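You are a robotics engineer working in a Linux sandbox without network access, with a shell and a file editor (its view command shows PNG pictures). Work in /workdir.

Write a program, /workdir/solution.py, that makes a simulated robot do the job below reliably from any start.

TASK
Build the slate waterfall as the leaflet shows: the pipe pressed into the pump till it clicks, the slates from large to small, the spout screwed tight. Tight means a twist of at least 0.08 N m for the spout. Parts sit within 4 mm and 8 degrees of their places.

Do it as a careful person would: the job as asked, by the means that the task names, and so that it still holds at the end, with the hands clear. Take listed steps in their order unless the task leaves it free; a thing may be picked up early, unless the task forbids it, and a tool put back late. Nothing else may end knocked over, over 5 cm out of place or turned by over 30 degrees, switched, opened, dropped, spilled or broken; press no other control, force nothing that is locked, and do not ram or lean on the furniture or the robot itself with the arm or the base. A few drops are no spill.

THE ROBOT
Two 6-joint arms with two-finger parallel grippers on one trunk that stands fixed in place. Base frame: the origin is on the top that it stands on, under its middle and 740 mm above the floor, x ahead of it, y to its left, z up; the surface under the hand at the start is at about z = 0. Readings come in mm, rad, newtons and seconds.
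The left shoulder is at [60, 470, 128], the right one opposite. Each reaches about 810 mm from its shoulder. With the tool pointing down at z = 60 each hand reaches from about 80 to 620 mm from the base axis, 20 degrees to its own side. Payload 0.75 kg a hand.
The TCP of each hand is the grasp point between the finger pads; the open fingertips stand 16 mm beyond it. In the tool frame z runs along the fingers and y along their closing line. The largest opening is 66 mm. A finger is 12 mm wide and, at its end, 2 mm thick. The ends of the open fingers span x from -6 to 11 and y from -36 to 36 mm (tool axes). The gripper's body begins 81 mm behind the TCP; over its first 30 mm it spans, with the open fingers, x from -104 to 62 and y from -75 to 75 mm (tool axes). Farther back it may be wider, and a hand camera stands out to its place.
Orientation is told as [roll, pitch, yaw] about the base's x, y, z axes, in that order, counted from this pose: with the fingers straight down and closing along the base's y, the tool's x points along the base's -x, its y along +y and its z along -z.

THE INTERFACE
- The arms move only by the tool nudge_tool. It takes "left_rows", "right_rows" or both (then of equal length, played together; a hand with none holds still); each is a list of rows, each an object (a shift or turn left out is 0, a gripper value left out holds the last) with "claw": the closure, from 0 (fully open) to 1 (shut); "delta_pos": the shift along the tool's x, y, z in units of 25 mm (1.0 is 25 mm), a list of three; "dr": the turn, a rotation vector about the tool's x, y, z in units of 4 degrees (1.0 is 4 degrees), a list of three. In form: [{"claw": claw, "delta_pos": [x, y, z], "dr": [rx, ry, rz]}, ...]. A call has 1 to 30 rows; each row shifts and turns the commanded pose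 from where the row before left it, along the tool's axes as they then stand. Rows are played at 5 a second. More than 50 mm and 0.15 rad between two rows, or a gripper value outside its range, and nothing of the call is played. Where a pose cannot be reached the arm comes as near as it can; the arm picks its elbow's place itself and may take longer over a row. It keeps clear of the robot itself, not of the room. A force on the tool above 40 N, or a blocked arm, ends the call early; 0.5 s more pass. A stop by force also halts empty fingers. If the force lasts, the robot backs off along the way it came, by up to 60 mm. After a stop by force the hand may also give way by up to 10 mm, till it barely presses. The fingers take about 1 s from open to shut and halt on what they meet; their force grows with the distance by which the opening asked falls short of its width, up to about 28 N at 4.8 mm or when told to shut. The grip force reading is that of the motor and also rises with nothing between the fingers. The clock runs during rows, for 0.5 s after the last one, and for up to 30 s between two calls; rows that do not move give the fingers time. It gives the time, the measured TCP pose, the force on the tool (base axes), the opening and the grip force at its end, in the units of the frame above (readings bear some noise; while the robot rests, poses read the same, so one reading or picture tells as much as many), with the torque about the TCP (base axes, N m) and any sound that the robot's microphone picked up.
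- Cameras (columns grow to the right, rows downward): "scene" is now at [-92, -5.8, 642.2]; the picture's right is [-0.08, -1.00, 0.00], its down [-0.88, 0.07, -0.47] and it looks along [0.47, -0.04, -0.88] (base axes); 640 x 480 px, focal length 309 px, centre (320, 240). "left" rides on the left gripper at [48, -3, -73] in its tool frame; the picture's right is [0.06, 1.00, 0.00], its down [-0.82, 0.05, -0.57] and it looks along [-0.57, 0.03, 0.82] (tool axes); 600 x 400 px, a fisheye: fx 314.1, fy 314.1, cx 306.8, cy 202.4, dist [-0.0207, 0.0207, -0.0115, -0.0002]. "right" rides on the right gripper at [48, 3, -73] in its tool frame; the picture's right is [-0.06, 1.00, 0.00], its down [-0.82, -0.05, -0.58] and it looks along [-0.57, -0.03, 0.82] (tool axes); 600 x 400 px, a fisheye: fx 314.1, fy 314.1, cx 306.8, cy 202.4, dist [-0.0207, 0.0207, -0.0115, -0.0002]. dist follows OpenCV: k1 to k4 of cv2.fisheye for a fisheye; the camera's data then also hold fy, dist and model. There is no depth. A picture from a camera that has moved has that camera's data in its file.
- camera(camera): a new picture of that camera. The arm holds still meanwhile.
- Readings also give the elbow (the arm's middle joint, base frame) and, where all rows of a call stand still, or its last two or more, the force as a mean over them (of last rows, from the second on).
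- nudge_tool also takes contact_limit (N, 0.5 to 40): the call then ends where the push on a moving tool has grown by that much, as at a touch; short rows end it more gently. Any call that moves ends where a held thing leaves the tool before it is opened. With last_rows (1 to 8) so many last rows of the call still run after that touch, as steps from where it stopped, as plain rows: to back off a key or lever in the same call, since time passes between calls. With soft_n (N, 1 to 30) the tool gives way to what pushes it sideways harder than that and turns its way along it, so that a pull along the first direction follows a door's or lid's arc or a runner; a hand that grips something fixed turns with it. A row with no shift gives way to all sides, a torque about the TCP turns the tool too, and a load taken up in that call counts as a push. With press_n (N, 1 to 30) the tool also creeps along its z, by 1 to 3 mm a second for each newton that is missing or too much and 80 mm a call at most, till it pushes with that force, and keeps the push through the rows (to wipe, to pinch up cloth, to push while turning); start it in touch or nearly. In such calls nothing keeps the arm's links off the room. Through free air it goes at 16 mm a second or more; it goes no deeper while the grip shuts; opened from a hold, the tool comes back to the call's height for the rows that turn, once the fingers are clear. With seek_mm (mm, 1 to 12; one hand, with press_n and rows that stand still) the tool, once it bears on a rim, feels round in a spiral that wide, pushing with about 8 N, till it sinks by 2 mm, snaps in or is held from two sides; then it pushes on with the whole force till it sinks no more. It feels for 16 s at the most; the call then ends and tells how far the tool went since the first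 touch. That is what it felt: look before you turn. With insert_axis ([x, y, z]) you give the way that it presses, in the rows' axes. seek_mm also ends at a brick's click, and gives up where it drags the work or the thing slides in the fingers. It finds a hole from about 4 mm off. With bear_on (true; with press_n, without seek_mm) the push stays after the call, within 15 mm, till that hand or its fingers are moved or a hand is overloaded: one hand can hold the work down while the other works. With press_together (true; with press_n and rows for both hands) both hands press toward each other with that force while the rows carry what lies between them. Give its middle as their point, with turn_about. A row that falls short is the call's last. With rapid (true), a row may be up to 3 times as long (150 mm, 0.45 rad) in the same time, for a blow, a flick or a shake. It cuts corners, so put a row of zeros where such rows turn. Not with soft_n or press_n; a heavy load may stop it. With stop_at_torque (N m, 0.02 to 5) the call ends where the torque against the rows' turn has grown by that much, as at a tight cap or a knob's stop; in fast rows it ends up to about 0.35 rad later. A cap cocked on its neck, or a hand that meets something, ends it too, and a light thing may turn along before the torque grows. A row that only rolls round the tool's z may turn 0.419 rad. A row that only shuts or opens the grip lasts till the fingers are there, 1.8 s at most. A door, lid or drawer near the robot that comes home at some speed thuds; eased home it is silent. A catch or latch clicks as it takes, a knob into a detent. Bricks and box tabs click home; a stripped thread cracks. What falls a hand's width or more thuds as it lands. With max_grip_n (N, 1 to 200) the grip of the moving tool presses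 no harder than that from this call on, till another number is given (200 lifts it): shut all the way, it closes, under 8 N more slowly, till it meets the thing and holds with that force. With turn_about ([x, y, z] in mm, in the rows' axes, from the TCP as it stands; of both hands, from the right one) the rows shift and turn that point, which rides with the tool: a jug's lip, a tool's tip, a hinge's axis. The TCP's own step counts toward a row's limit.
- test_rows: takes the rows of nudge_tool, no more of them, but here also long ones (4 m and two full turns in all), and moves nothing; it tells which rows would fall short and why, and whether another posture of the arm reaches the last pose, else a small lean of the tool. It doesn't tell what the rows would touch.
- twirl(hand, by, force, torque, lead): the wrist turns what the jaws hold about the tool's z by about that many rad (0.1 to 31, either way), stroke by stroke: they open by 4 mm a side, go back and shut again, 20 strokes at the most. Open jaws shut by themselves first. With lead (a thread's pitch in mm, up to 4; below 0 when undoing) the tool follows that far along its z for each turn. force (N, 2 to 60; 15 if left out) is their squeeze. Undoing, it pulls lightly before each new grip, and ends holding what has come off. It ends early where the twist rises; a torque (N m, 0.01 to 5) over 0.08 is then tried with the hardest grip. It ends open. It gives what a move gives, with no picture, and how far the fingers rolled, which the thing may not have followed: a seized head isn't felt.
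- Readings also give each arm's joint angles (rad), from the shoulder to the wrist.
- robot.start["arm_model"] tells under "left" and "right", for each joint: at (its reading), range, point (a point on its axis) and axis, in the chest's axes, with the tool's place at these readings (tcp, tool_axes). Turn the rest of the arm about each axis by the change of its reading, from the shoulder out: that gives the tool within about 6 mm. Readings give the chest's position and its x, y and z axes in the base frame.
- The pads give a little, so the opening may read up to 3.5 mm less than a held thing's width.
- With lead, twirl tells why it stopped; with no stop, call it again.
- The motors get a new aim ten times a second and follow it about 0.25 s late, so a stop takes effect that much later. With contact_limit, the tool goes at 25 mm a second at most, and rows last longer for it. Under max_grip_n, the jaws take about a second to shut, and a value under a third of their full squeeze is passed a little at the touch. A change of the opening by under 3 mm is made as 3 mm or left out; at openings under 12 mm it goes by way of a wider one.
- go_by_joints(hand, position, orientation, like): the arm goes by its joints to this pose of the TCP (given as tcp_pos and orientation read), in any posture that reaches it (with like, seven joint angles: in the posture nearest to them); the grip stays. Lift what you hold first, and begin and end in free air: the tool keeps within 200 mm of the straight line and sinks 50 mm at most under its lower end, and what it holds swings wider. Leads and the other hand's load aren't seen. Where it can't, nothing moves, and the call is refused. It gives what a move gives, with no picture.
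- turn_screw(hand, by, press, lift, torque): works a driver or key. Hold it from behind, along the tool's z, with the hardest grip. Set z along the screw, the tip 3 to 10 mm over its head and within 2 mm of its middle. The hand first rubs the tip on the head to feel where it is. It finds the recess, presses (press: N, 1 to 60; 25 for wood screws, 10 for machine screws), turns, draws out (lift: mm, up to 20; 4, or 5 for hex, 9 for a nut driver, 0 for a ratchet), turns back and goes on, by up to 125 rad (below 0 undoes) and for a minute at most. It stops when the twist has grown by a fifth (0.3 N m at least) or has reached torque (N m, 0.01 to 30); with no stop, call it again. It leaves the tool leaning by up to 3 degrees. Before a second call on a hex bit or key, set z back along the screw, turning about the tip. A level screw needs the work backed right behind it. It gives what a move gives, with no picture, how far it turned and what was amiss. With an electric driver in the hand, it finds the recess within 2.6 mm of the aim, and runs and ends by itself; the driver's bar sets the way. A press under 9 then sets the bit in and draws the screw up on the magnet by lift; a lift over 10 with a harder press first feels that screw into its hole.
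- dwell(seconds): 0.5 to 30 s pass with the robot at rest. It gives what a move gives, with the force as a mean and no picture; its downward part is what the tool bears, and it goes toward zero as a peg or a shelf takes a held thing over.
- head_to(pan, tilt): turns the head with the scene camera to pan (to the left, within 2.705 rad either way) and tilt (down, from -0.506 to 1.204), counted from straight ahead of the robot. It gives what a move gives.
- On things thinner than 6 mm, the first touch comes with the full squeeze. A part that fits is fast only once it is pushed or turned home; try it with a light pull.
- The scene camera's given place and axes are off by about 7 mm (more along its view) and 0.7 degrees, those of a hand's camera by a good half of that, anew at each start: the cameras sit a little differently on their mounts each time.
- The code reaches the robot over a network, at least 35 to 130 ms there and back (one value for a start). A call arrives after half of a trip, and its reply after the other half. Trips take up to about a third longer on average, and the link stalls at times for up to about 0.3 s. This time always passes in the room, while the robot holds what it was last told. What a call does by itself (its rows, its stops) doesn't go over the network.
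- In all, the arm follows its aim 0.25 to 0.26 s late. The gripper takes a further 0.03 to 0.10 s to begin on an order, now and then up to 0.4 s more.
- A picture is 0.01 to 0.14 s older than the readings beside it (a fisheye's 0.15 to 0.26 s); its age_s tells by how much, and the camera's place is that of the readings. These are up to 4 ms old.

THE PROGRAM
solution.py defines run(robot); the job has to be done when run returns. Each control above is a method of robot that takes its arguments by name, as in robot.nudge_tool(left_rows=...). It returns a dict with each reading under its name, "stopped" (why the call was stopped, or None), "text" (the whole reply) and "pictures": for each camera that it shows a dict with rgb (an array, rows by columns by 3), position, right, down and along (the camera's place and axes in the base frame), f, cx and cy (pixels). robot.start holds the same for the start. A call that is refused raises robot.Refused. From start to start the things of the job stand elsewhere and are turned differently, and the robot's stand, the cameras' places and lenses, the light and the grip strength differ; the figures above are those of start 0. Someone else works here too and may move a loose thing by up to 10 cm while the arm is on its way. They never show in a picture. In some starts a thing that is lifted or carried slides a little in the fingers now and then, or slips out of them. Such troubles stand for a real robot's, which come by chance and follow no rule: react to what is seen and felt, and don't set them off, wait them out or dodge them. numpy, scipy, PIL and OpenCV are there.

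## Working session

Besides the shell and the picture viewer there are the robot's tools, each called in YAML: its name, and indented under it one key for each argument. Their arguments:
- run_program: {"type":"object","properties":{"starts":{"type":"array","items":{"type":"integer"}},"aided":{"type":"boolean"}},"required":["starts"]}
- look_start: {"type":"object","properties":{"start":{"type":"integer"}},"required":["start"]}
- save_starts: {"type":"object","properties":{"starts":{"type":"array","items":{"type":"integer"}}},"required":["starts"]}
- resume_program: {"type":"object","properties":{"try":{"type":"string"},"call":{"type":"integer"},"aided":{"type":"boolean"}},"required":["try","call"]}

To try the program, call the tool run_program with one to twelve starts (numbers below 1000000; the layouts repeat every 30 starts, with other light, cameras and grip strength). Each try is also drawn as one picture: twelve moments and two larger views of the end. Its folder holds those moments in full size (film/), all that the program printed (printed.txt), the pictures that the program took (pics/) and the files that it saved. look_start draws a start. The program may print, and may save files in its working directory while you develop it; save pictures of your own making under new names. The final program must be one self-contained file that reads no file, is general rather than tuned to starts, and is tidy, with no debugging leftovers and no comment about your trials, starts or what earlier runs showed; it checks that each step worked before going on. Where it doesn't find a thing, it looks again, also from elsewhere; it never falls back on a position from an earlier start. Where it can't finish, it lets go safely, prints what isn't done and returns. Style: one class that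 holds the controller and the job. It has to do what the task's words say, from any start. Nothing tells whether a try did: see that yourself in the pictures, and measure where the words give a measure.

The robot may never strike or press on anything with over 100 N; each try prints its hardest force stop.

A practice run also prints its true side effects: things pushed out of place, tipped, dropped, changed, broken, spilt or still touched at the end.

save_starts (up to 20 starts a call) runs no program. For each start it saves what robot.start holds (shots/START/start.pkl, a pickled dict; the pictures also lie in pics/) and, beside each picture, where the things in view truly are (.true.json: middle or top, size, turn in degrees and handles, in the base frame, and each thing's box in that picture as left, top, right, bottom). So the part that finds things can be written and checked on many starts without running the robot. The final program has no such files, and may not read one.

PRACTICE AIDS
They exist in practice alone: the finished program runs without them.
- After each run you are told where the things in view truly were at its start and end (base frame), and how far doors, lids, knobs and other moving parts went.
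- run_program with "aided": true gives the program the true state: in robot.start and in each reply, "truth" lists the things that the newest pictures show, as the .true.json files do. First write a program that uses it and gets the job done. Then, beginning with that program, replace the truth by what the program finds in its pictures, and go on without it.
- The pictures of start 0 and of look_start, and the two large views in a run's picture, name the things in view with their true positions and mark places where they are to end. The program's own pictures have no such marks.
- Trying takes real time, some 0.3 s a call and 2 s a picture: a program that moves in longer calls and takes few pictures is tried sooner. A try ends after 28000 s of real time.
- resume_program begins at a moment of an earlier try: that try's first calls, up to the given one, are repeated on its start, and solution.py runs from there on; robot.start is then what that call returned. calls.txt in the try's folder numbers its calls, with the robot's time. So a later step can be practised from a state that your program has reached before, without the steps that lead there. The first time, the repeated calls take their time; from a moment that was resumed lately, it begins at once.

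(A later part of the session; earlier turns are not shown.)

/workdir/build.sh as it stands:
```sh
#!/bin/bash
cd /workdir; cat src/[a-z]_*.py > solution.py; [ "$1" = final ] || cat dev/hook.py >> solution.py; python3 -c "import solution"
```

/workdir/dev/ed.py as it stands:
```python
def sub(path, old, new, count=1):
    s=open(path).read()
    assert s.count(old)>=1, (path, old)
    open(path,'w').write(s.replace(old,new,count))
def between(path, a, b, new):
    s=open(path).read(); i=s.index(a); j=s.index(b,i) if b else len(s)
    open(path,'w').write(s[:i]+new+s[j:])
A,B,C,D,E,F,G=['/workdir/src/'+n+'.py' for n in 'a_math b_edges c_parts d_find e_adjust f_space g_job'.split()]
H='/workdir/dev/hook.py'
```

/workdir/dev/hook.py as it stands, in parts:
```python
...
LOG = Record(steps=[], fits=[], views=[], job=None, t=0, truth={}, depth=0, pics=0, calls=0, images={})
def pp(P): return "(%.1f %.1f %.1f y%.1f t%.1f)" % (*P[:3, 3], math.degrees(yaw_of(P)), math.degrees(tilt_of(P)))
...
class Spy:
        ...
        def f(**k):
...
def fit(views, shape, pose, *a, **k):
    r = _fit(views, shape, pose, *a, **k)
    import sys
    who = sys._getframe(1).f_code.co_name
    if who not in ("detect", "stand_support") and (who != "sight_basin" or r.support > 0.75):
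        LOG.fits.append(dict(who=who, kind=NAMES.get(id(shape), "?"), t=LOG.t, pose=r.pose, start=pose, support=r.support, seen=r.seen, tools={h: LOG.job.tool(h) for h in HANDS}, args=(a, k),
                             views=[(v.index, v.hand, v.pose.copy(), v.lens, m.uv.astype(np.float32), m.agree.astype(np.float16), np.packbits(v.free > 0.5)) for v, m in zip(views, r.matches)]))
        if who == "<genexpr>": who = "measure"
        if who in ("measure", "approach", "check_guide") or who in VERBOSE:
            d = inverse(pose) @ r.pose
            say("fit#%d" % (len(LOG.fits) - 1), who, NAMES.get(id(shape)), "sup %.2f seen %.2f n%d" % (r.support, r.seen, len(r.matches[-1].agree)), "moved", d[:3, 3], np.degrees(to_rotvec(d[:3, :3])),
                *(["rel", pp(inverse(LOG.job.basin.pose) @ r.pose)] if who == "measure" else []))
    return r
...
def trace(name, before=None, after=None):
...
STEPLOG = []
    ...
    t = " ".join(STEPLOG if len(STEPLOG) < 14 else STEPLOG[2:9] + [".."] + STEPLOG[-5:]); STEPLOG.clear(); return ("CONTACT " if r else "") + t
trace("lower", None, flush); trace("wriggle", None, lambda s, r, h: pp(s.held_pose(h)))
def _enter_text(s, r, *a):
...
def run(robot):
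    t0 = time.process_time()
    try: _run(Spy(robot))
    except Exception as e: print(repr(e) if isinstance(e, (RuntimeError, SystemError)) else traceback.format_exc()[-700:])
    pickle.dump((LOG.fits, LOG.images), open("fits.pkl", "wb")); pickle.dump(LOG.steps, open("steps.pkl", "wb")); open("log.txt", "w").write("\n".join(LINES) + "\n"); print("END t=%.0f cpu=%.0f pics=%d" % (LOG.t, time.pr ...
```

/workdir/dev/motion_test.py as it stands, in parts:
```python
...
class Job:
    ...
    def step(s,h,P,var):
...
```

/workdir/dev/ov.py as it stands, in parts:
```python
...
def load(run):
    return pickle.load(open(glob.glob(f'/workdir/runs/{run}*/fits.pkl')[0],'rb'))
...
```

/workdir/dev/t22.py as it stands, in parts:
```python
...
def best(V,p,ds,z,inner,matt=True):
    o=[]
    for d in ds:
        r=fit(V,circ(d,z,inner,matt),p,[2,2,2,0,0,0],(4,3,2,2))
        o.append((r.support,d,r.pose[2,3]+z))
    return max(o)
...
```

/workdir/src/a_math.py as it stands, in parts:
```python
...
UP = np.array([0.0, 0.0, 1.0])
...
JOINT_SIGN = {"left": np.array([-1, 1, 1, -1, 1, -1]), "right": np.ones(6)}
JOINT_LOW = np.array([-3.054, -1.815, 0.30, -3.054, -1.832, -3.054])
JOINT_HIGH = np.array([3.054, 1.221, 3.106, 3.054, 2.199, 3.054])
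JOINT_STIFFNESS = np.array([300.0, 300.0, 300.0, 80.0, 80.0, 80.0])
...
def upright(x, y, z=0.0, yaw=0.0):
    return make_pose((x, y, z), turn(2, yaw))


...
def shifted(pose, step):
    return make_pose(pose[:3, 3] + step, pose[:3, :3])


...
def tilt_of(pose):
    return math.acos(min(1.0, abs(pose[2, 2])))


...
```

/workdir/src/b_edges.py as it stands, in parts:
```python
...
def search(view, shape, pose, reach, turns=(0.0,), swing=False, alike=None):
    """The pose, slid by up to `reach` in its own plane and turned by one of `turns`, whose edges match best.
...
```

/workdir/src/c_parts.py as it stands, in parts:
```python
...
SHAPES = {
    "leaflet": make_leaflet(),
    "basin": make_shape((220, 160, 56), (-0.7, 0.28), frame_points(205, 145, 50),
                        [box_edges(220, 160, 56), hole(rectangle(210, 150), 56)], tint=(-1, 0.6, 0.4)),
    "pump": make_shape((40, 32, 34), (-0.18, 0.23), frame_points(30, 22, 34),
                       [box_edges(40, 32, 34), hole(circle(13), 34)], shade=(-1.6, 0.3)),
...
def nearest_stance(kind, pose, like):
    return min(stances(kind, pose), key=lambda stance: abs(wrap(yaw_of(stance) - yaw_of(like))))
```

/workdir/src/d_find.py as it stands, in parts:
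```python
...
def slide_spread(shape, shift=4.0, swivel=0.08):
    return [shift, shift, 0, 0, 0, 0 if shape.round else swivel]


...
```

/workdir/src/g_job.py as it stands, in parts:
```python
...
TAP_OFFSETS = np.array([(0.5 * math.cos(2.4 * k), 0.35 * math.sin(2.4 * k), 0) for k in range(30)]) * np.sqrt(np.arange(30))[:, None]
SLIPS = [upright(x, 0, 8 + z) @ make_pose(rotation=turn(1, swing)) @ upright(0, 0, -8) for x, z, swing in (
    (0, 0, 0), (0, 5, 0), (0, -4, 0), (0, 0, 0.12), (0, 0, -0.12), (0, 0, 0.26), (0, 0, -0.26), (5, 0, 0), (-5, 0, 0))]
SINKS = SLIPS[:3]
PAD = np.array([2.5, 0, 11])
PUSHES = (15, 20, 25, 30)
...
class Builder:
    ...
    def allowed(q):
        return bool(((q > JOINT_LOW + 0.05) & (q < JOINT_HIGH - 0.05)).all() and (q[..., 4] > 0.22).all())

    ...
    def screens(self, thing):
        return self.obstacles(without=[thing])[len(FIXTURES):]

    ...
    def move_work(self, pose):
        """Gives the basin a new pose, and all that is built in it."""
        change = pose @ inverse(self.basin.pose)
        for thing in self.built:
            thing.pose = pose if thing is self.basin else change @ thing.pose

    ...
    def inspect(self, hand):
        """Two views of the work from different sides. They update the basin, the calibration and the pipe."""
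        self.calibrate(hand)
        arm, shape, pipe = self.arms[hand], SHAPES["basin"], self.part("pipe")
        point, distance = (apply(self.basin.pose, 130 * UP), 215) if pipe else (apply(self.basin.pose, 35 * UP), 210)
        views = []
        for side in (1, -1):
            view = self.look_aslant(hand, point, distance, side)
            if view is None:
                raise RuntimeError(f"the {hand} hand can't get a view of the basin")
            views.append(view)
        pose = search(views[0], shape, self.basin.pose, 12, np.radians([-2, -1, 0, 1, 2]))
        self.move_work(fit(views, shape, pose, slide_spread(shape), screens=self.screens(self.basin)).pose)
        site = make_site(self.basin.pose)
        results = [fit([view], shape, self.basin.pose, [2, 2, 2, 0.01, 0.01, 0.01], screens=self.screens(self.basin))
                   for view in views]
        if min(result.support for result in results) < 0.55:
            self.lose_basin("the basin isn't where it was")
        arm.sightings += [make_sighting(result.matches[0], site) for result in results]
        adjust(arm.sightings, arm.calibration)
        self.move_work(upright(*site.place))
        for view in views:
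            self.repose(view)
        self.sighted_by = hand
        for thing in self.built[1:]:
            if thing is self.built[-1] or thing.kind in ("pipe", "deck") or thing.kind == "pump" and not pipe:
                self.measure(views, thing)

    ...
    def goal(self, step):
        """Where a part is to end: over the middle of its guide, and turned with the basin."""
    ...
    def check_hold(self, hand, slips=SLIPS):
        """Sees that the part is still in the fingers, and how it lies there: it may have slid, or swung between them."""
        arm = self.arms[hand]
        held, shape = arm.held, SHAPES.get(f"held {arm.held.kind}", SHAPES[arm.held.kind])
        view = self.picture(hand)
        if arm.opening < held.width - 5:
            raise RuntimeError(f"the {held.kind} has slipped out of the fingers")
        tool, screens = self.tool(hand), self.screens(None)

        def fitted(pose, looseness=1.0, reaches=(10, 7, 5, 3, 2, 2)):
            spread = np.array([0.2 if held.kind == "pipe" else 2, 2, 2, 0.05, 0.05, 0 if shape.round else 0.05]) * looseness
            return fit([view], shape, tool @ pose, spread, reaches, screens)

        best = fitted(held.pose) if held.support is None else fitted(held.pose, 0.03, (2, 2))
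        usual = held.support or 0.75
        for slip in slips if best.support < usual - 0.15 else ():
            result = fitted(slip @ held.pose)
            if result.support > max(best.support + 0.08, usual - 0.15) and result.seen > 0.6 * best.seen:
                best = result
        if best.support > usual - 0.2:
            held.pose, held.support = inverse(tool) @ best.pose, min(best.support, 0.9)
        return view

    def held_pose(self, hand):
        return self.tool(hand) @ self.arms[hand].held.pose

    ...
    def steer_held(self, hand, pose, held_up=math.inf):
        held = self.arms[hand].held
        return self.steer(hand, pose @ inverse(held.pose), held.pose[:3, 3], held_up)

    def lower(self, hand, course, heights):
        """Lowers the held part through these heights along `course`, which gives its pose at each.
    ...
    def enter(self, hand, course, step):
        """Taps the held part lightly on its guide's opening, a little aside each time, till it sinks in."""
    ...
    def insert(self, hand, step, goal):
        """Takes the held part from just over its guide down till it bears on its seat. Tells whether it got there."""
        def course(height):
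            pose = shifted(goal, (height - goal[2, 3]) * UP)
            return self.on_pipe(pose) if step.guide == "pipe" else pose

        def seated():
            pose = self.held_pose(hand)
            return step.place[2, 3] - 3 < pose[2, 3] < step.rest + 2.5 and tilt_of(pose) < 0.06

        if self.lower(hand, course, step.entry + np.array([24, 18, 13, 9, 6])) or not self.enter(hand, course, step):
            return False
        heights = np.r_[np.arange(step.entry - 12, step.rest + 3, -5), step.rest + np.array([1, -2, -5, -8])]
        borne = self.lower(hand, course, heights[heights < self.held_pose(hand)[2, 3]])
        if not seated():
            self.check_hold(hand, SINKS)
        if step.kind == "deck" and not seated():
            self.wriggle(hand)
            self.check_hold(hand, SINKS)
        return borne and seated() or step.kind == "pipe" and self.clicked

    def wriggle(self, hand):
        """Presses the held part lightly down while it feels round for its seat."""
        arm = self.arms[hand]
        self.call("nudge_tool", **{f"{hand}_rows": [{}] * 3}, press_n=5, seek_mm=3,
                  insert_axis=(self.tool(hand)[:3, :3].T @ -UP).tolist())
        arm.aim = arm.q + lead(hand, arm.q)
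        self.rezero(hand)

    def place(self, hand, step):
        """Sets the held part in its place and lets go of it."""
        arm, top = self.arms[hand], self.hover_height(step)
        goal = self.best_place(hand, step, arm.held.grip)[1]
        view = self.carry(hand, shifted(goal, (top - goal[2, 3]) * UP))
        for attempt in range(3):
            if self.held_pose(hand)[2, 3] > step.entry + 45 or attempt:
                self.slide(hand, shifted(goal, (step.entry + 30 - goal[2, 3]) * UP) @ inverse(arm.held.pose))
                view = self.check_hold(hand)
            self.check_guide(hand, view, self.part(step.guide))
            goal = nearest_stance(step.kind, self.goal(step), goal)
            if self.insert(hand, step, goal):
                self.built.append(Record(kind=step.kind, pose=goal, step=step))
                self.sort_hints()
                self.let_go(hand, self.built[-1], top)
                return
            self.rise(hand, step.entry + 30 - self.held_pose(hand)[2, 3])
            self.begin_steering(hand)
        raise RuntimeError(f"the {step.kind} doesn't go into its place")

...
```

```bash
cd /workdir; W=230 ./st 042_start79 042_start74 042_start81 | cut -c1-260
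```

```text
## 042_start79 the spout isn't seen in its place END t=1688 cpu=35 pics=159 
 212 REPLY  None ['left hand out of reach, approached as far as the arm can: row 7 (row 7: joint 5 at its end (1 is at the shoulder); short by 8.0 mm and 0.017 rad)']
 213 REPLY  None ["left hand out of reach, approached as far as the arm can: row 1 (row 1: the arm can't take that pose from this posture; short by 30.0 mm and 0.07 rad)"]
 389 REPLY  None ['heard: snap']
 526 put_down (75.0 150.0 0.0 y90.0 t0.0)
 801 confirm -> False right spacer (335.5 -374.0 0.0 y0.0 t0.0) 1.90 #177
1297 confirm -> False left spacer (591.7 543.0 0.0 y0.0 t0.0) 0.57 #295
1437 insert -> False rel (0.3 -1.3 6.0 y-0.1 t0.2)
1546 TROUBLE in tighten the spout is beyond the reach of upright fingers
1635 REPLY twirl the arm has no room for the strokes ['fingers rolled: 2.67', 'strokes: 5', 'stopped: the arm has no room for the strokes']
1662 REPLY  None ['heard: thud']
1680 review -> FAULT isn't seen in its place
pump:88 jacket:201 pipe:298 deck:405 cup:485 cup:621 largest:716 spacer:787 large:884 spacer:954 middle:1031 spacer:1121 small:1213 spacer:1282 smallest:1380 spout:1465 spout:1550 
## 042_start74 the spout isn't seen in its place END t=1767 cpu=37 pics=167 
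 310 REPLY  None ['heard: snap']
 400 REPLY  stopped in row 3 (left hand): it sank and bears again, or is held from two sides ['the left tool went since the first touch: [-0.2, 1.3, -2.5]']
 402 insert -> False rel (-0.2 2.0 4.3 y4.9 t2.6)
 451 REPLY  None ['the left tool went since the first touch: [3.8, -2.1, -0.3]']
 453 insert -> False rel (4.1 5.2 8.6 y-0.7 t0.5)
 503 REPLY  None ['the left tool went since the first touch: [3.7, -1.5, -0.1]']
 505 insert -> False rel (3.3 4.7 8.4 y-0.5 t0.5)
 508 TROUBLE in place the deck doesn't go into its place
 509 put_down (425.0 325.0 0.0 y-135.0 t0.0)
1018 put_down (150.0 0.0 0.0 y90.0 t0.0)
1288 confirm -> False left spacer (672.6 545.5 0.0 y0.0 t0.0) 0.54 #329
1292 confirm -> False left spacer (637.9 544.8 0.0 y0.0 t0.0) 0.50 #330
1686 REPLY twirl the arm has no room for the strokes ['fingers rolled: 2.67', 'strokes: 5', 'stopped: the arm has no room for the strokes']
1714 TROUBLE in inspect the basin isn't where it was
1759 review -> FAULT isn't seen in its place
pump:88 jacket:154 pipe:215 deck:325 deck:528 cup:620 cup:768 largest:839 spacer:918 large:992 spacer:1123 middle:1213 spacer:1274 small:1363 spacer:1422 smallest:1504 spout:1566 spout:1731 
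## 042_start81 the spout isn't seen in its place END t=2269 cpu=43 pics=163 
 101 TROUBLE in inspect the basin isn't where it was
 356 REPLY  None ['heard: snap']
 516 confirm -> False right cup (539.3 -416.6 0.0 y0.0 t0.0) 0.68 #136
 540 put_down (125.0 -25.0 0.0 y60.0 t0.0)
1427 TROUBLE in inspect the basin isn't where it was
1563 REPLY twirl None ['fingers rolled: 6.894', 'strokes: 7']
1624 REPLY twirl None ['fingers rolled: 7.854', 'strokes: 6']
1684 REPLY twirl None ['fingers rolled: 1.082', 'strokes: 3']
1754 REPLY twirl None ['fingers rolled: 2.845', 'strokes: 5']
1774 TROUBLE in complete the spout isn't tight
1874 REPLY twirl None ['fingers rolled: 6.807', 'strokes: 8']
1939 REPLY twirl None ['fingers rolled: 5.917', 'strokes: 7']
2013 REPLY twirl None ['fingers rolled: 4.608', 'strokes: 4']
2076 REPLY twirl None ['fingers rolled: 3.718', 'strokes: 4']
2096 TROUBLE in complete the spout isn't tight
2220 REPLY twirl the grip shut on nothing ['fingers rolled: 2.094', 'strokes: 4', 'stopped: the grip shut on nothing']
2261 review -> FAULT isn't seen in its place
pump:138 jacket:197 pipe:257 deck:370 cup:449 cup:630 largest:712 spacer:780 large:850 spacer:917 middle:987 spacer:1073 small:1164 spacer:1222 smallest:1293 spout:1360 spout:1444 spout:1776 spout:2098 
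```

```bash
cd /workdir; ./lg 042_start79 | awk '$1>=200 && $1<=235' | cut -c1-250; ./lg 042_start74 | awk '$1>=325 && $1<=620' | cut -c1-280; ./lg 042_start81 | awk '$1>=1395 && $1<=1450' | cut -c1-250; python3 - <<'E'
import pickle
s=pickle.load(open('/workdir/shots/19/start.pkl','rb'))
for j in s['arm_model']['left']['joints'] if isinstance(s['arm_model']['left'],dict) and 'joints' in s['arm_model']['left'] else [s['arm_model']['left']]: print(j if not isinstance(j,dict) else j.get('range',j))
for j in s['arm_model']['right']['joints']: print(j.get('range'))
E
```

```text
 201 fit#76 measure pump sup 0.90 seen 1.00 n85 moved [ 0.3 -0.5  0. ] [-0.4  0.3  0.2] rel (0.3 -0.5 6.0 y0.2 t0.5)
 201 inspect -> right basin (376.0 33.9 0.0 y-0.0 t0.0) true waterfall basin [374.0, 29.0, 28.0] y-180
 201 review -> None
 201 install ======== jacket
 212 REPLY nudge_tool None ['left hand out of reach, approached as far as the arm can: row 7 (row 7: joint 5 at its end (1 is at the shoulder); short by 8.0 mm and 0.017 rad)']
 213 REPLY nudge_tool None ["left hand out of reach, approached as far as the arm can: row 1 (row 1: the arm can't take that pose from this posture; short by 30.0 mm and 0.07 rad)"]
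 218 confirm -> True left jacket (146.3 259.1 0.0 y101.2 t0.0) 1.97 #78 true filter jacket [146.0, 256.0, 13.0] y100
 229 fit#82 measure pump sup 0.90 seen 1.00 n92 moved [ 0.5 -0.2  0.1] [ 0.1 -0.1  0.1] rel (0.5 -0.2 6.1 y0.1 t0.1)
 229 inspect -> left basin (377.3 35.5 0.0 y1.0 t0.0) true waterfall basin [374.0, 29.0, 28.0] y-180
 229 pick jacket left lean 24 w 50 cost 1.7 from (146.3 259.1 0.0 y101.2 t0.0) to (376.5 33.6 12.0 y0.1 t0.0)
 325 fit#81 measure built pipe sup 0.88 seen 1.00 n116 moved [-0.1  0.6 -0.4] [-0.   0.2 -0. ] rel (0.3 -0.1 25.6 y-179.7 t0.2)
 325 inspect -> left basin (327.1 5.5 -0.0 y92.8 t0.0) true waterfall basin [320.0, 2.0, 28.0] y-88
 325 review -> None
 325 install ======== deck
 330 confirm -> True left deck (421.0 369.6 0.0 y30.0 t0.0) 1.99 #83 true basin deck [418.0, 365.0, 11.0] y29
 330 pick deck left lean 41 w 28 cost 1.9 from (421.0 369.6 0.0 y-150.0 t0.0) to (327.2 5.7 46.0 y-87.2 t0.0)
 341 fit#84 approach deck sup 0.92 seen 0.76 n304 moved [ 0.3  0.  -1.1] [ 0.   0.  -0.1]
 348 steps 55:0.5,0.3,0.9|2 45:0.8,-0.1,0.1|2 37:0.6,-0.0,0.2|2 30:-0.6,0.2,-0.8|2 24:-0.2,-0.1,-0.8|2 19:0.1,0.1,-0.6|2 15:1.1,0.0,-0.6|1
 354 check_hold -> #85 sup 0.70 moved [-0.7 -0.6  0.1] [-0.2 -0.2  0.1] at (423.4 370.1 98.8 y-150.0 t0.2) w27.4
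 354 pick -> width 27.4
 354 place left
 360 check_hold -> #86 sup 0.69 moved [-0.  0. -0.] [0. 0. 0.] at (326.9 8.1 201.1 y-87.4 t1.2) w27.4
 360 fit#87 check_guide basin sup 0.00 seen 0.00 n0 moved [0. 0. 0.] [0. 0. 0.]
 360 fit#88 check_guide pipe sup 0.00 seen 0.00 n0 moved [ 0.  0. -0.] [0. 0. 0.]
 364 lower -> 198:-0.3,1.3,-3.8|-0 192:-1.9,1.1,-1.7|0 187:-0.5,0.5,-2.4|-1 183:0.3,0.5,-1.6|1 180:-0.3,0.5,-1.6|-0
 368 enter -> True after 4 steps: 179:0.5,-0.0,-0.8|1 176:-0.2,-0.6,-0.2|0 172:-1.2,-0.4,0.5|1 170:0.8,0.0,-0.1|-0
 386 lower -> CONTACT 152:0.5,0.0,-0.6|1 147:0.5,-0.0,-1.1|0 142:0.5,0.3,-1.3|2 137:0.1,0.3,-0.4|0 132:0.1,0.4,0.1|0 127:0.7,-0.7,0.2|2 122:0.2,-0.5,0.6|2 .. 67:-0.3,-0.2,-0.1|2 62:-0.5,0.5,-0.4|1 57:0.3,0.0,-0.1|2 52:0.5,-0.6,2.6|4 47:1.5,-0.7,5.3|8
 387 check_hold -> #92 sup 0.86 moved [-0.2  0.3  0.2] [1.2 0.5 0.4] at (328.9 5.1 52.4 y-87.1 t2.2) w27.4
 400 REPLY nudge_tool stopped in row 3 (left hand): it sank and bears again, or is held from two sides; the commanded pose is now the measured one ['the left tool went since the first touch: [-0.2, 1.3, -2.5]']
 400 wriggle -> (329.2 6.1 50.2 y-82.2 t2.5)
 402 check_hold -> #96 sup 0.86 moved [0. 0. 0.] [0. 0. 0.] at (329.2 6.0 50.3 y-82.3 t2.6) w27.7
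 402 insert -> False rel (-0.2 2.0 4.3 y4.9 t2.6)
 408 check_hold -> #106 sup 0.86 moved [0. 0. 0.] [0. 0. 0.] at (326.8 6.6 199.9 y-87.5 t0.7) w27.4
 408 fit#107 check_guide basin sup 0.00 seen 0.00 n0 moved [0. 0. 0.] [0. 0. 0.]
 408 fit#108 check_guide pipe sup 0.00 seen 0.00 n0 moved [ 0.  0. -0.] [0. 0. 0.]
 412 lower -> 198:-0.8,1.2,-2.2|0 192:-0.2,0.6,-1.1|-0 187:0.0,0.3,-2.5|1 183:-0.2,0.3,-2.2|-0 180:0.3,0.4,-1.1|1
 415 enter -> True after 3 steps: 179:-0.2,0.0,-0.1|-1 176:-0.6,0.1,-2.8|-0 172:-0.5,1.2,-2.2|0
 433 lower -> CONTACT 152:-0.0,0.2,-0.6|0 147:0.8,0.8,-1.0|0 142:0.4,0.7,-0.2|1 137:0.5,-0.2,-0.7|1 132:-0.3,-0.2,-0.5|2 127:0.1,0.6,0.7|-0 122:0.9,0.1,0.7|1 .. 67:0.8,-0.1,0.1|0 62:0.5,-0.0,-0.5|0 57:0.3,0.0,1.1|1 52:1.0,-0.7,2.7|4 47:1.3,-2.2,7.7|9
 434 check_hold -> #112 sup 0.86 moved [0. 0. 0.] [0. 0. 0.] at (328.6 3.5 54.9 y-87.1 t0.9) w27.4
 451 REPLY nudge_tool None ['the left tool went since the first touch: [3.8, -2.1, -0.3]']
 452 wriggle -> (332.1 1.5 54.5 y-87.8 t0.5)
 453 check_hold -> #116 sup 0.86 moved [0. 0. 0.] [0. 0. 0.] at (332.5 1.9 54.6 y-87.9 t0.5) w27.0
 453 insert -> False rel (4.1 5.2 8.6 y-0.7 t0.5)
 459 check_hold -> #126 sup 0.86 moved [0. 0. 0.] [0. 0. 0.] at (327.7 6.9 198.3 y-87.5 t0.9) w27.0
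 459 fit#127 check_guide basin sup 0.00 seen 0.00 n0 moved [0. 0. 0.] [0. 0. 0.]
 459 fit#128 check_guide pipe sup 0.00 seen 0.00 n0 moved [ 0.  0. -0.] [0. 0. 0.]
 463 lower -> 198:0.1,1.4,-2.2|-0 192:-0.7,0.4,-1.0|-0 187:0.2,0.5,-3.2|1 183:-0.1,0.7,-2.0|-1 180:-0.1,0.6,-2.2|-0
 466 enter -> True after 4 steps: 179:-1.1,0.9,-3.4|-4 176:-0.2,0.2,-0.8|-1 172:-0.5,0.2,-0.9|-0 170:-0.6,0.0,0.6|1
 485 lower -> CONTACT 152:-0.1,0.3,-0.7|1 147:0.4,-0.1,-0.5|1 142:0.2,-0.2,0.1|1 137:-0.2,-0.5,-0.4|0 132:-0.1,0.0,0.4|0 127:-0.5,0.3,0.6|-1 122:-0.7,-0.9,0.8|1 .. 67:-1.2,-0.1,0.5|2 62:-0.5,0.1,-0.5|-0 57:0.0,-0.1,0.2|0 52:0.6,-0.4,2.5|2 47:0.9,-1.4,7.2|9
 486 check_hold -> #132 sup 0.86 moved [0. 0. 0.] [0. 0. 0.] at (328.1 4.0 54.4 y-87.2 t0.8) w27.0
 503 REPLY nudge_tool None ['the left tool went since the first touch: [3.7, -1.5, -0.1]']
 504 wriggle -> (331.7 2.8 54.1 y-87.6 t0.5)
 505 check_hold -> #136 sup 0.86 moved [0. 0. 0.] [0. 0. 0.] at (332.0 2.7 54.4 y-87.7 t0.5) w27.0
 505 insert -> False rel (3.3 4.7 8.4 y-0.5 t0.5)
 508 TROUBLE in place the deck doesn't go into its place
 508 recover 
 509 put_down (425.0 325.0 0.0 y-135.0 t0.0)
 516 check_hold -> #146 sup 0.86 moved [0. 0. 0.] [0. 0. 0.] at (425.4 327.4 97.8 y-135.0 t0.5) w27.0
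 523 lower -> CONTACT 20:-0.3,1.3,-1.2|1 12:-0.5,1.1,-1.9|1 6:1.0,0.3,-0.6|0 2:0.5,-0.2,-0.4|1 -1:0.1,-0.3,0.0|0 -4:-0.4,-0.4,1.8|4 -7:-0.3,-0.4,4.7|10
 528 install ======== deck
 536 confirm -> True left deck (429.6 319.9 0.0 y-146.7 t0.0) 1.98 #147 true basin deck [426.0, 315.0, 11.0] y33
 548 fit#151 measure built pipe sup 0.92 seen 1.00 n115 moved [ 0.5  0.5 -0.7] [0.1 0.2 0. ] rel (-0.3 -0.1 25.4 y-179.7 t0.2)
 548 inspect -> left basin (327.5 5.3 -0.1 y92.7 t0.0) true waterfall basin [320.0, 2.0, 28.0] y-88
 548 pick deck left lean 41 w 28 cost 3.2 from (429.6 319.9 0.0 y-146.7 t0.0) to (327.2 5.7 46.0 y-87.2 t0.0)
 555 fit#152 approach deck sup 0.92 seen 0.75 n310 moved [-0.3  0.  -1.1] [ 0.  0. -0.]
 562 steps 55:-0.0,0.6,-0.1|2 45:0.1,0.3,0.1|1 37:-0.4,0.2,0.6|1 30:0.4,0.6,-0.4|2 24:0.6,0.4,-0.6|2 19:0.2,0.3,-1.1|2 15:0.8,0.3,-0.1|2
 568 check_hold -> #153 sup 0.71 moved [-0.2 -0.6 -0.1] [-0.2 -0.2  0.1] at (430.1 321.4 97.4 y-146.6 t0.4) w27.4
 568 pick -> width 27.4
 568 place left
 575 check_hold -> #154 sup 0.69 moved [-0.  0. -0.] [0. 0. 0.] at (327.4 7.0 204.1 y-87.4 t0.9) w27.4
 575 fit#155 check_guide basin sup 0.00 seen 0.00 n0 moved [0. 0. 0.] [0. 0. 0.]
 575 fit#156 check_guide pipe sup 0.00 seen 0.00 n0 moved [0. 0. 0.] [0. 0. 0.]
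 579 lower -> 198:0.6,2.0,-2.4|0 192:1.7,0.7,-2.6|0 187:1.1,0.6,-2.6|0 183:-0.1,0.2,-0.8|-0 180:-1.1,-0.2,-2.2|0
 581 enter -> True after 3 steps: 179:-1.2,1.6,-2.5|-3 176:-0.3,-0.5,1.4|1 172:-0.3,1.4,-2.9|0
 601 lower -> CONTACT 152:-0.6,0.3,-1.4|2 147:-0.9,0.6,-1.2|1 142:-0.6,-0.5,-1.3|1 137:0.2,0.3,-0.3|0 132:0.5,0.5,0.5|1 127:-0.1,0.2,0.3|0 122:-0.1,-0.5,0.0|2 .. 57:-0.6,0.9,-1.9|-0 52:0.2,0.0,1.6|0 47:0.1,-0.2,-0.2|3 44:0.2,-0.2,1.7|4 41:0.1,-0.3,4.4|9
 601 insert -> True rel (0.3 0.1 -0.6 y-0.0 t0.4)
 620 fit#160 measure built pipe sup 0.92 seen 0.86 n99 moved [ 0.3  0.4 -0.3] [-0.   0.2  0. ] rel (-0.1 0.0 25.6 y-179.7 t0.2)
 620 fit#161 measure deck sup 0.96 seen 0.87 n421 moved [ 0.7  1.1 -0.4] [-0.2  0.  -0.1] rel (-0.8 -1.0 45.5 y179.9 t0.2)
 620 inspect -> left basin (327.3 5.5 0.1 y92.8 t0.0) true waterfall basin [320.0, 2.0, 28.0] y-88
 620 review -> None
 620 install ======== cup
1402 check_hold -> #374 sup 0.86 moved [-0.  0. -0.] [-0. -0. -0.] at (270.2 32.2 207.8 y57.4 t0.2) w24.0
1402 fit#375 check_guide basin sup 0.92 seen 0.24 n51 moved [ 0.1 -0.1  0.2] [0. 0. 0.]
1402 fit#376 check_guide pipe sup 0.69 seen 0.25 n27 moved [ 0.1  0.1 -0. ] [0. 0. 0.]
1406 lower -> 208:0.1,-0.1,-1.7|2 202:-0.1,-0.4,-2.8|1 197:-0.5,-0.2,-3.1|2 193:-0.3,0.1,-1.3|1 190:-0.3,0.6,0.5|1
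1409 enter -> True after 4 steps: 189:-0.4,-0.1,-1.0|1 186:-0.4,0.0,-2.5|1 182:-0.4,0.1,1.1|3 180:0.6,1.0,0.6|6
1411 lower -> CONTACT 178:0.3,0.4,2.1|-0 175:0.6,1.3,5.0|8
1411 insert -> True rel (1.4 0.1 7.0 y0.1 t0.6)
1427 TROUBLE in inspect the basin isn't where it was
1427 recover 
1444 survey -> leaflets [array([475.2,  61.1]), array([ 474. , -815.7])] 
1444 install ======== spout
[[-3.05433, 3.05433], [-1.81514, 1.22173], [0.0, 0.0], [0.03491, 3.10669], [-3.05433, 3.05433], [-1.8326, 2.19911], [-3.05433, 3.05433]]Traceback (most recent call last):
  File "<stdin>", line 4, in <module>
KeyError: 'joints'
```

```bash
cd /workdir; grep -c "wriggle" runs/04[02]_*/log.txt; cd dev; python3 ov.py 042_start74 85f 92f 112f 132f 153f 154f
```

```text
runs/040_start60/log.txt:0
runs/040_start62/log.txt:0
runs/040_start64/log.txt:0
runs/040_start65/log.txt:0
runs/042_start61/log.txt:0
runs/042_start66/log.txt:0
runs/042_start67/log.txt:0
runs/042_start74/log.txt:3
runs/042_start79/log.txt:0
runs/042_start81/log.txt:0
```

View /workdir/view/a.png

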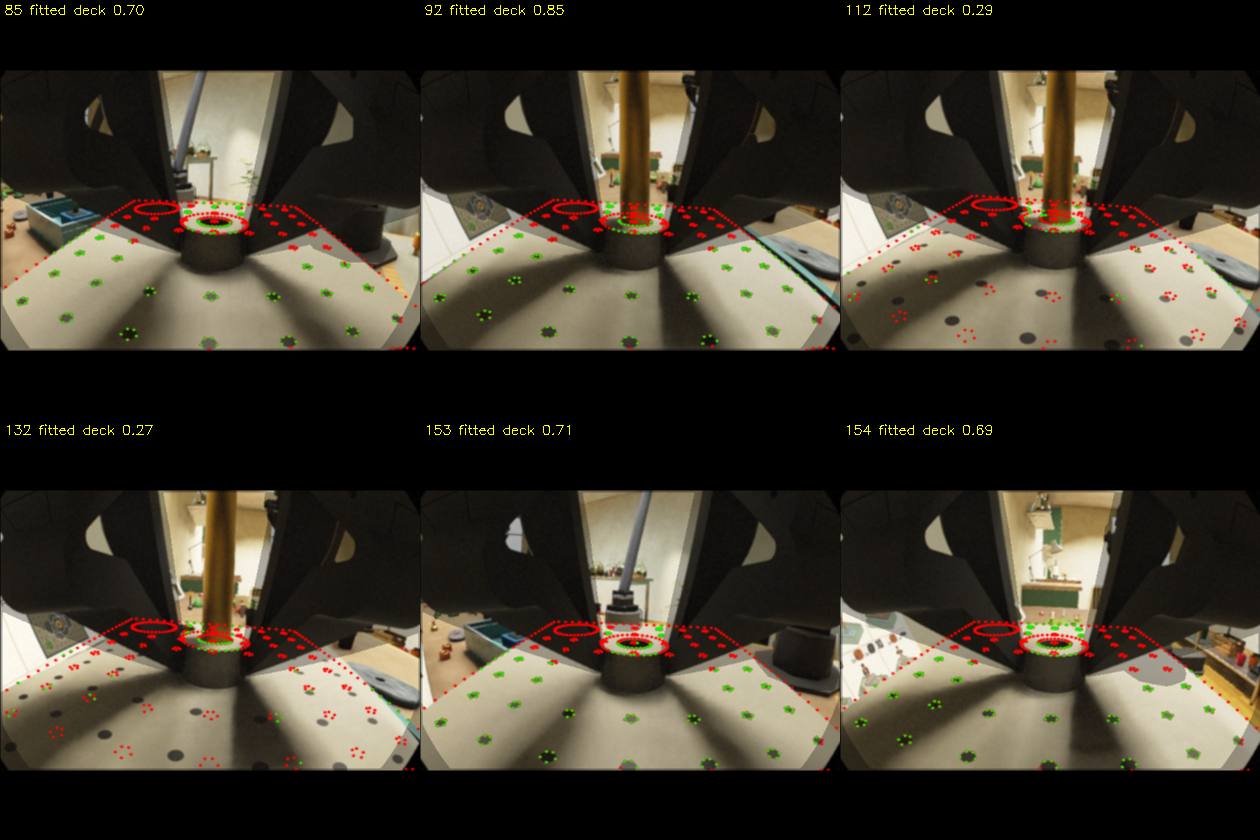

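```bash
cd /workdir/dev; python3 - <<'E'
from ov import *
for run in ('042_start81','042_start79','042_start74','040_start62','040_start64','040_start65'):
    F,I=load(run)
    L=[(n,f) for n,f in enumerate(F) if f['kind']=='basin' and f['who'] in('inspect','<listcomp>') and len(f['views'])==1]
    print(run,' '.join("%d:%.2f/%d"%(n,f['support'],len(f['views'][0][5])) for n,f in L if f['support']<0.8), '| n',len(L))
E
```

```text
042_start81 29:0.45/144 379:0.52/129 | n 56
042_start79  | n 54
042_start74 404:0.53/124 408:0.55/122 | n 50
040_start62 442:0.44/138 446:0.46/108 447:0.41/110 450:0.32/78 451:0.13/152 460:0.01/153 461:0.00/17 | n 44
040_start64  | n 34
040_start65 358:0.59/137 359:0.56/143 370:0.00/123 371:0.02/141 | n 40
```

```bash
cd /workdir/dev; python3 ov.py 042_start81 377f 379f 380f 042_start74 404f 408f; ../lg 042_start81 | awk '$1>=1409 && $1<=1470' | cut -c1-200 | tail -12
```

```text
1427 TROUBLE in inspect the basin isn't where it was
1427 recover 
1444 survey -> leaflets [array([475.2,  61.1]), array([ 474. , -815.7])] 
1444 install ======== spout
1457 fit#383 measure built pipe sup 0.00 seen 0.00 n0 moved [0. 0. 0.] [0. 0. 0.] rel (1.3 0.0 26.0 y150.5 t0.0)
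1457 fit#384 measure deck sup 0.93 seen 0.34 n155 moved [-1.9  0.3 -0.6] [ 0.1 -0.1 -0.4] rel (-0.6 0.3 45.4 y-0.4 t0.2)
1457 fit#385 measure spout sup 0.42 seen 0.83 n89 moved [-2.   0.1 -1.1] [-0.2  0.2 -0. ] rel (-0.4 1.1 171.8 y-30.0 t0.3)
1457 fit#386 measure spout sup 0.92 seen 1.00 n107 moved [-1.8 -0.3  0.4] [-0.1 -0.3  0. ] rel (-0.4 0.6 180.3 y-30.0 t0.4)
1457 inspect -> left basin (270.4 32.1 0.0 y87.0 t0.0) true waterfall basin [272.0, 37.0, 28.0] y-92
1457 review -> None
1457 plan_regrip -> left lean 24 w 25 cost 0.1 from (269.8 31.7 180.4 y-63.0 t0.4) to False
1464 fit#387 approach spout sup 0.89 seen 1.00 n101 moved [0.  0.3 0.2] [0. 0. 0.]
```

View /workdir/view/a.png

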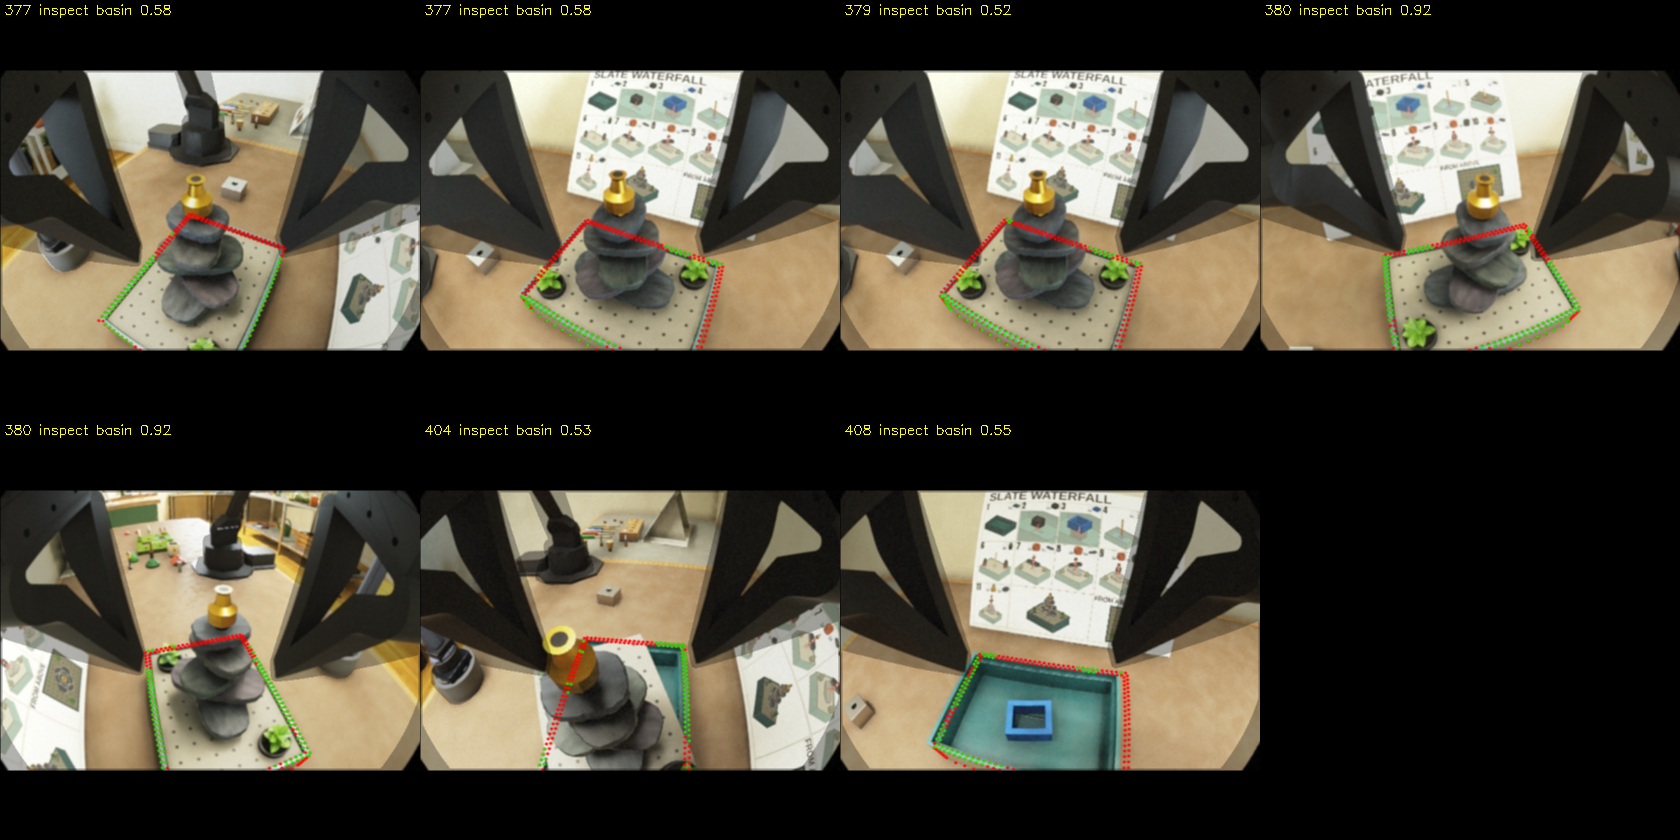

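```bash
cd /workdir; python3 - <<'E'
exec(open('/workdir/dev/ed.py').read())
sub(A,"JOINT_LOW = np.array([-3.054, -1.815, 0.30, -3.054, -1.832, -3.054])\nJOINT_HIGH = np.array([3.054, 1.221, 3.106, 3.054, 2.199, 3.054])",
 "JOINT_LOW = np.array([-3.0, -1.765, 0.35, -2.7, 0.22, -2.9])\nJOINT_HIGH = np.array([3.0, 1.17, 3.05, 2.7, 2.15, 2.9])")
sub(G,"return bool(((q > JOINT_LOW + 0.05) & (q < JOINT_HIGH - 0.05)).all() and (q[..., 4] > 0.22).all())","return bool(((q > JOINT_LOW) & (q < JOINT_HIGH)).all())")
sub(G,'''        pose = search(views[0], shape, self.basin.pose, 12, np.radians([-2, -1, 0, 1, 2]))
        self.move_work(fit(views, shape, pose, slide_spread(shape), screens=self.screens(self.basin)).pose)
''','''        starts = [self.basin.pose, *(search(view, shape, self.basin.pose, 12, np.radians([-2, -1, 0, 1, 2])) for view in views)]
        self.move_work(max((fit(views, shape, start, slide_spread(shape), screens=self.screens(self.basin)) for start in starts),
                           key=lambda result: result.support).pose)
''')
between(G,'''        def seated():''','''    def place(self, hand, step):''','''        if self.lower(hand, course, step.entry + np.array([24, 18, 13, 9, 6])) or not self.enter(hand, course, step):
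            return False
        heights = np.r_[np.arange(step.entry - 12, step.rest + 3, -5), step.rest + np.array([1, -2, -5, -8])]
        borne = self.lower(hand, course, heights[heights < self.held_pose(hand)[2, 3]])
        if step.kind == "deck" and not self.seated(hand, step):
            borne = self.ease_in(hand, step, nearest_stance("deck", self.basin.pose @ step.place, goal))
        if not self.seated(hand, step):
            self.check_hold(hand, SINKS)
        return borne and self.seated(hand, step) or step.kind == "pipe" and self.clicked

    def seated(self, hand, step):
        pose = self.held_pose(hand)
        return step.place[2, 3] - 3 < pose[2, 3] < step.rest + 2.5 and tilt_of(pose) < 0.06

    def ease_in(self, hand, step, goal):
        """Lifts the deck off the basin's rim and lowers it again, a little aside and turned each time, till it is in."""
        for count, offset in enumerate(TAP_OFFSETS[:12]):
            pose = goal @ upright(*offset[:2], -goal[2, 3], 0.004 * math.sqrt(count) * math.sin(1.7 * count))
            self.steer_held(hand, shifted(pose, (step.rest + 19) * UP))
            if count % 4 == 0:
                self.check_hold(hand)
            if self.lower(hand, lambda height: shifted(pose, height * UP), step.rest + np.array([15, 12, 9, 6, 3, 0, -3, -6])) \\
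                    and self.seated(hand, step):
                return True
        return False

''')
sub(G,'''(5, 0, 0), (-5, 0, 0))]
''','''(5, 0, 0), (-5, 0, 0))]
SWIVELS = [upright(0, 0, 0, angle) for angle in np.radians([3, -3, 6, -6, 10, -10])]
''')
sub(G,'''        for slip in slips if best.support < usual - 0.15 else ():
            result = fitted(slip @ held.pose)
''','''        starts = [slip @ held.pose for slip in slips] + [held.pose @ swivel for swivel in SWIVELS if held.kind == "deck"]
        for start in starts if best.support < usual - 0.15 else ():
            result = fitted(start)
''')
sub(H,'''trace("wriggle", None, lambda s, r, h: pp(s.held_pose(h)))''','''trace("ease_in", None, lambda s, r, h, *a: str(r) + pp(s.held_pose(h)))
trace("stroke", None, lambda s, r, *a: STEPLOG.clear() or " ".join("%.0f" % (100 * x) for x in r))''')
sub(H,'''        if who == "<genexpr>": who = "measure"''','''        if who == "<genexpr>" and shape is not SHAPES["basin"]: who = "measure"''')
sub(H,'''print("END t=''','''print("rec", getattr(LOG, "rec", 0), "END t=''')
E
sed -i 's/insert -> False|/insert -> False|ease_in|/' st; ./build.sh
```

```text
(no output)
```

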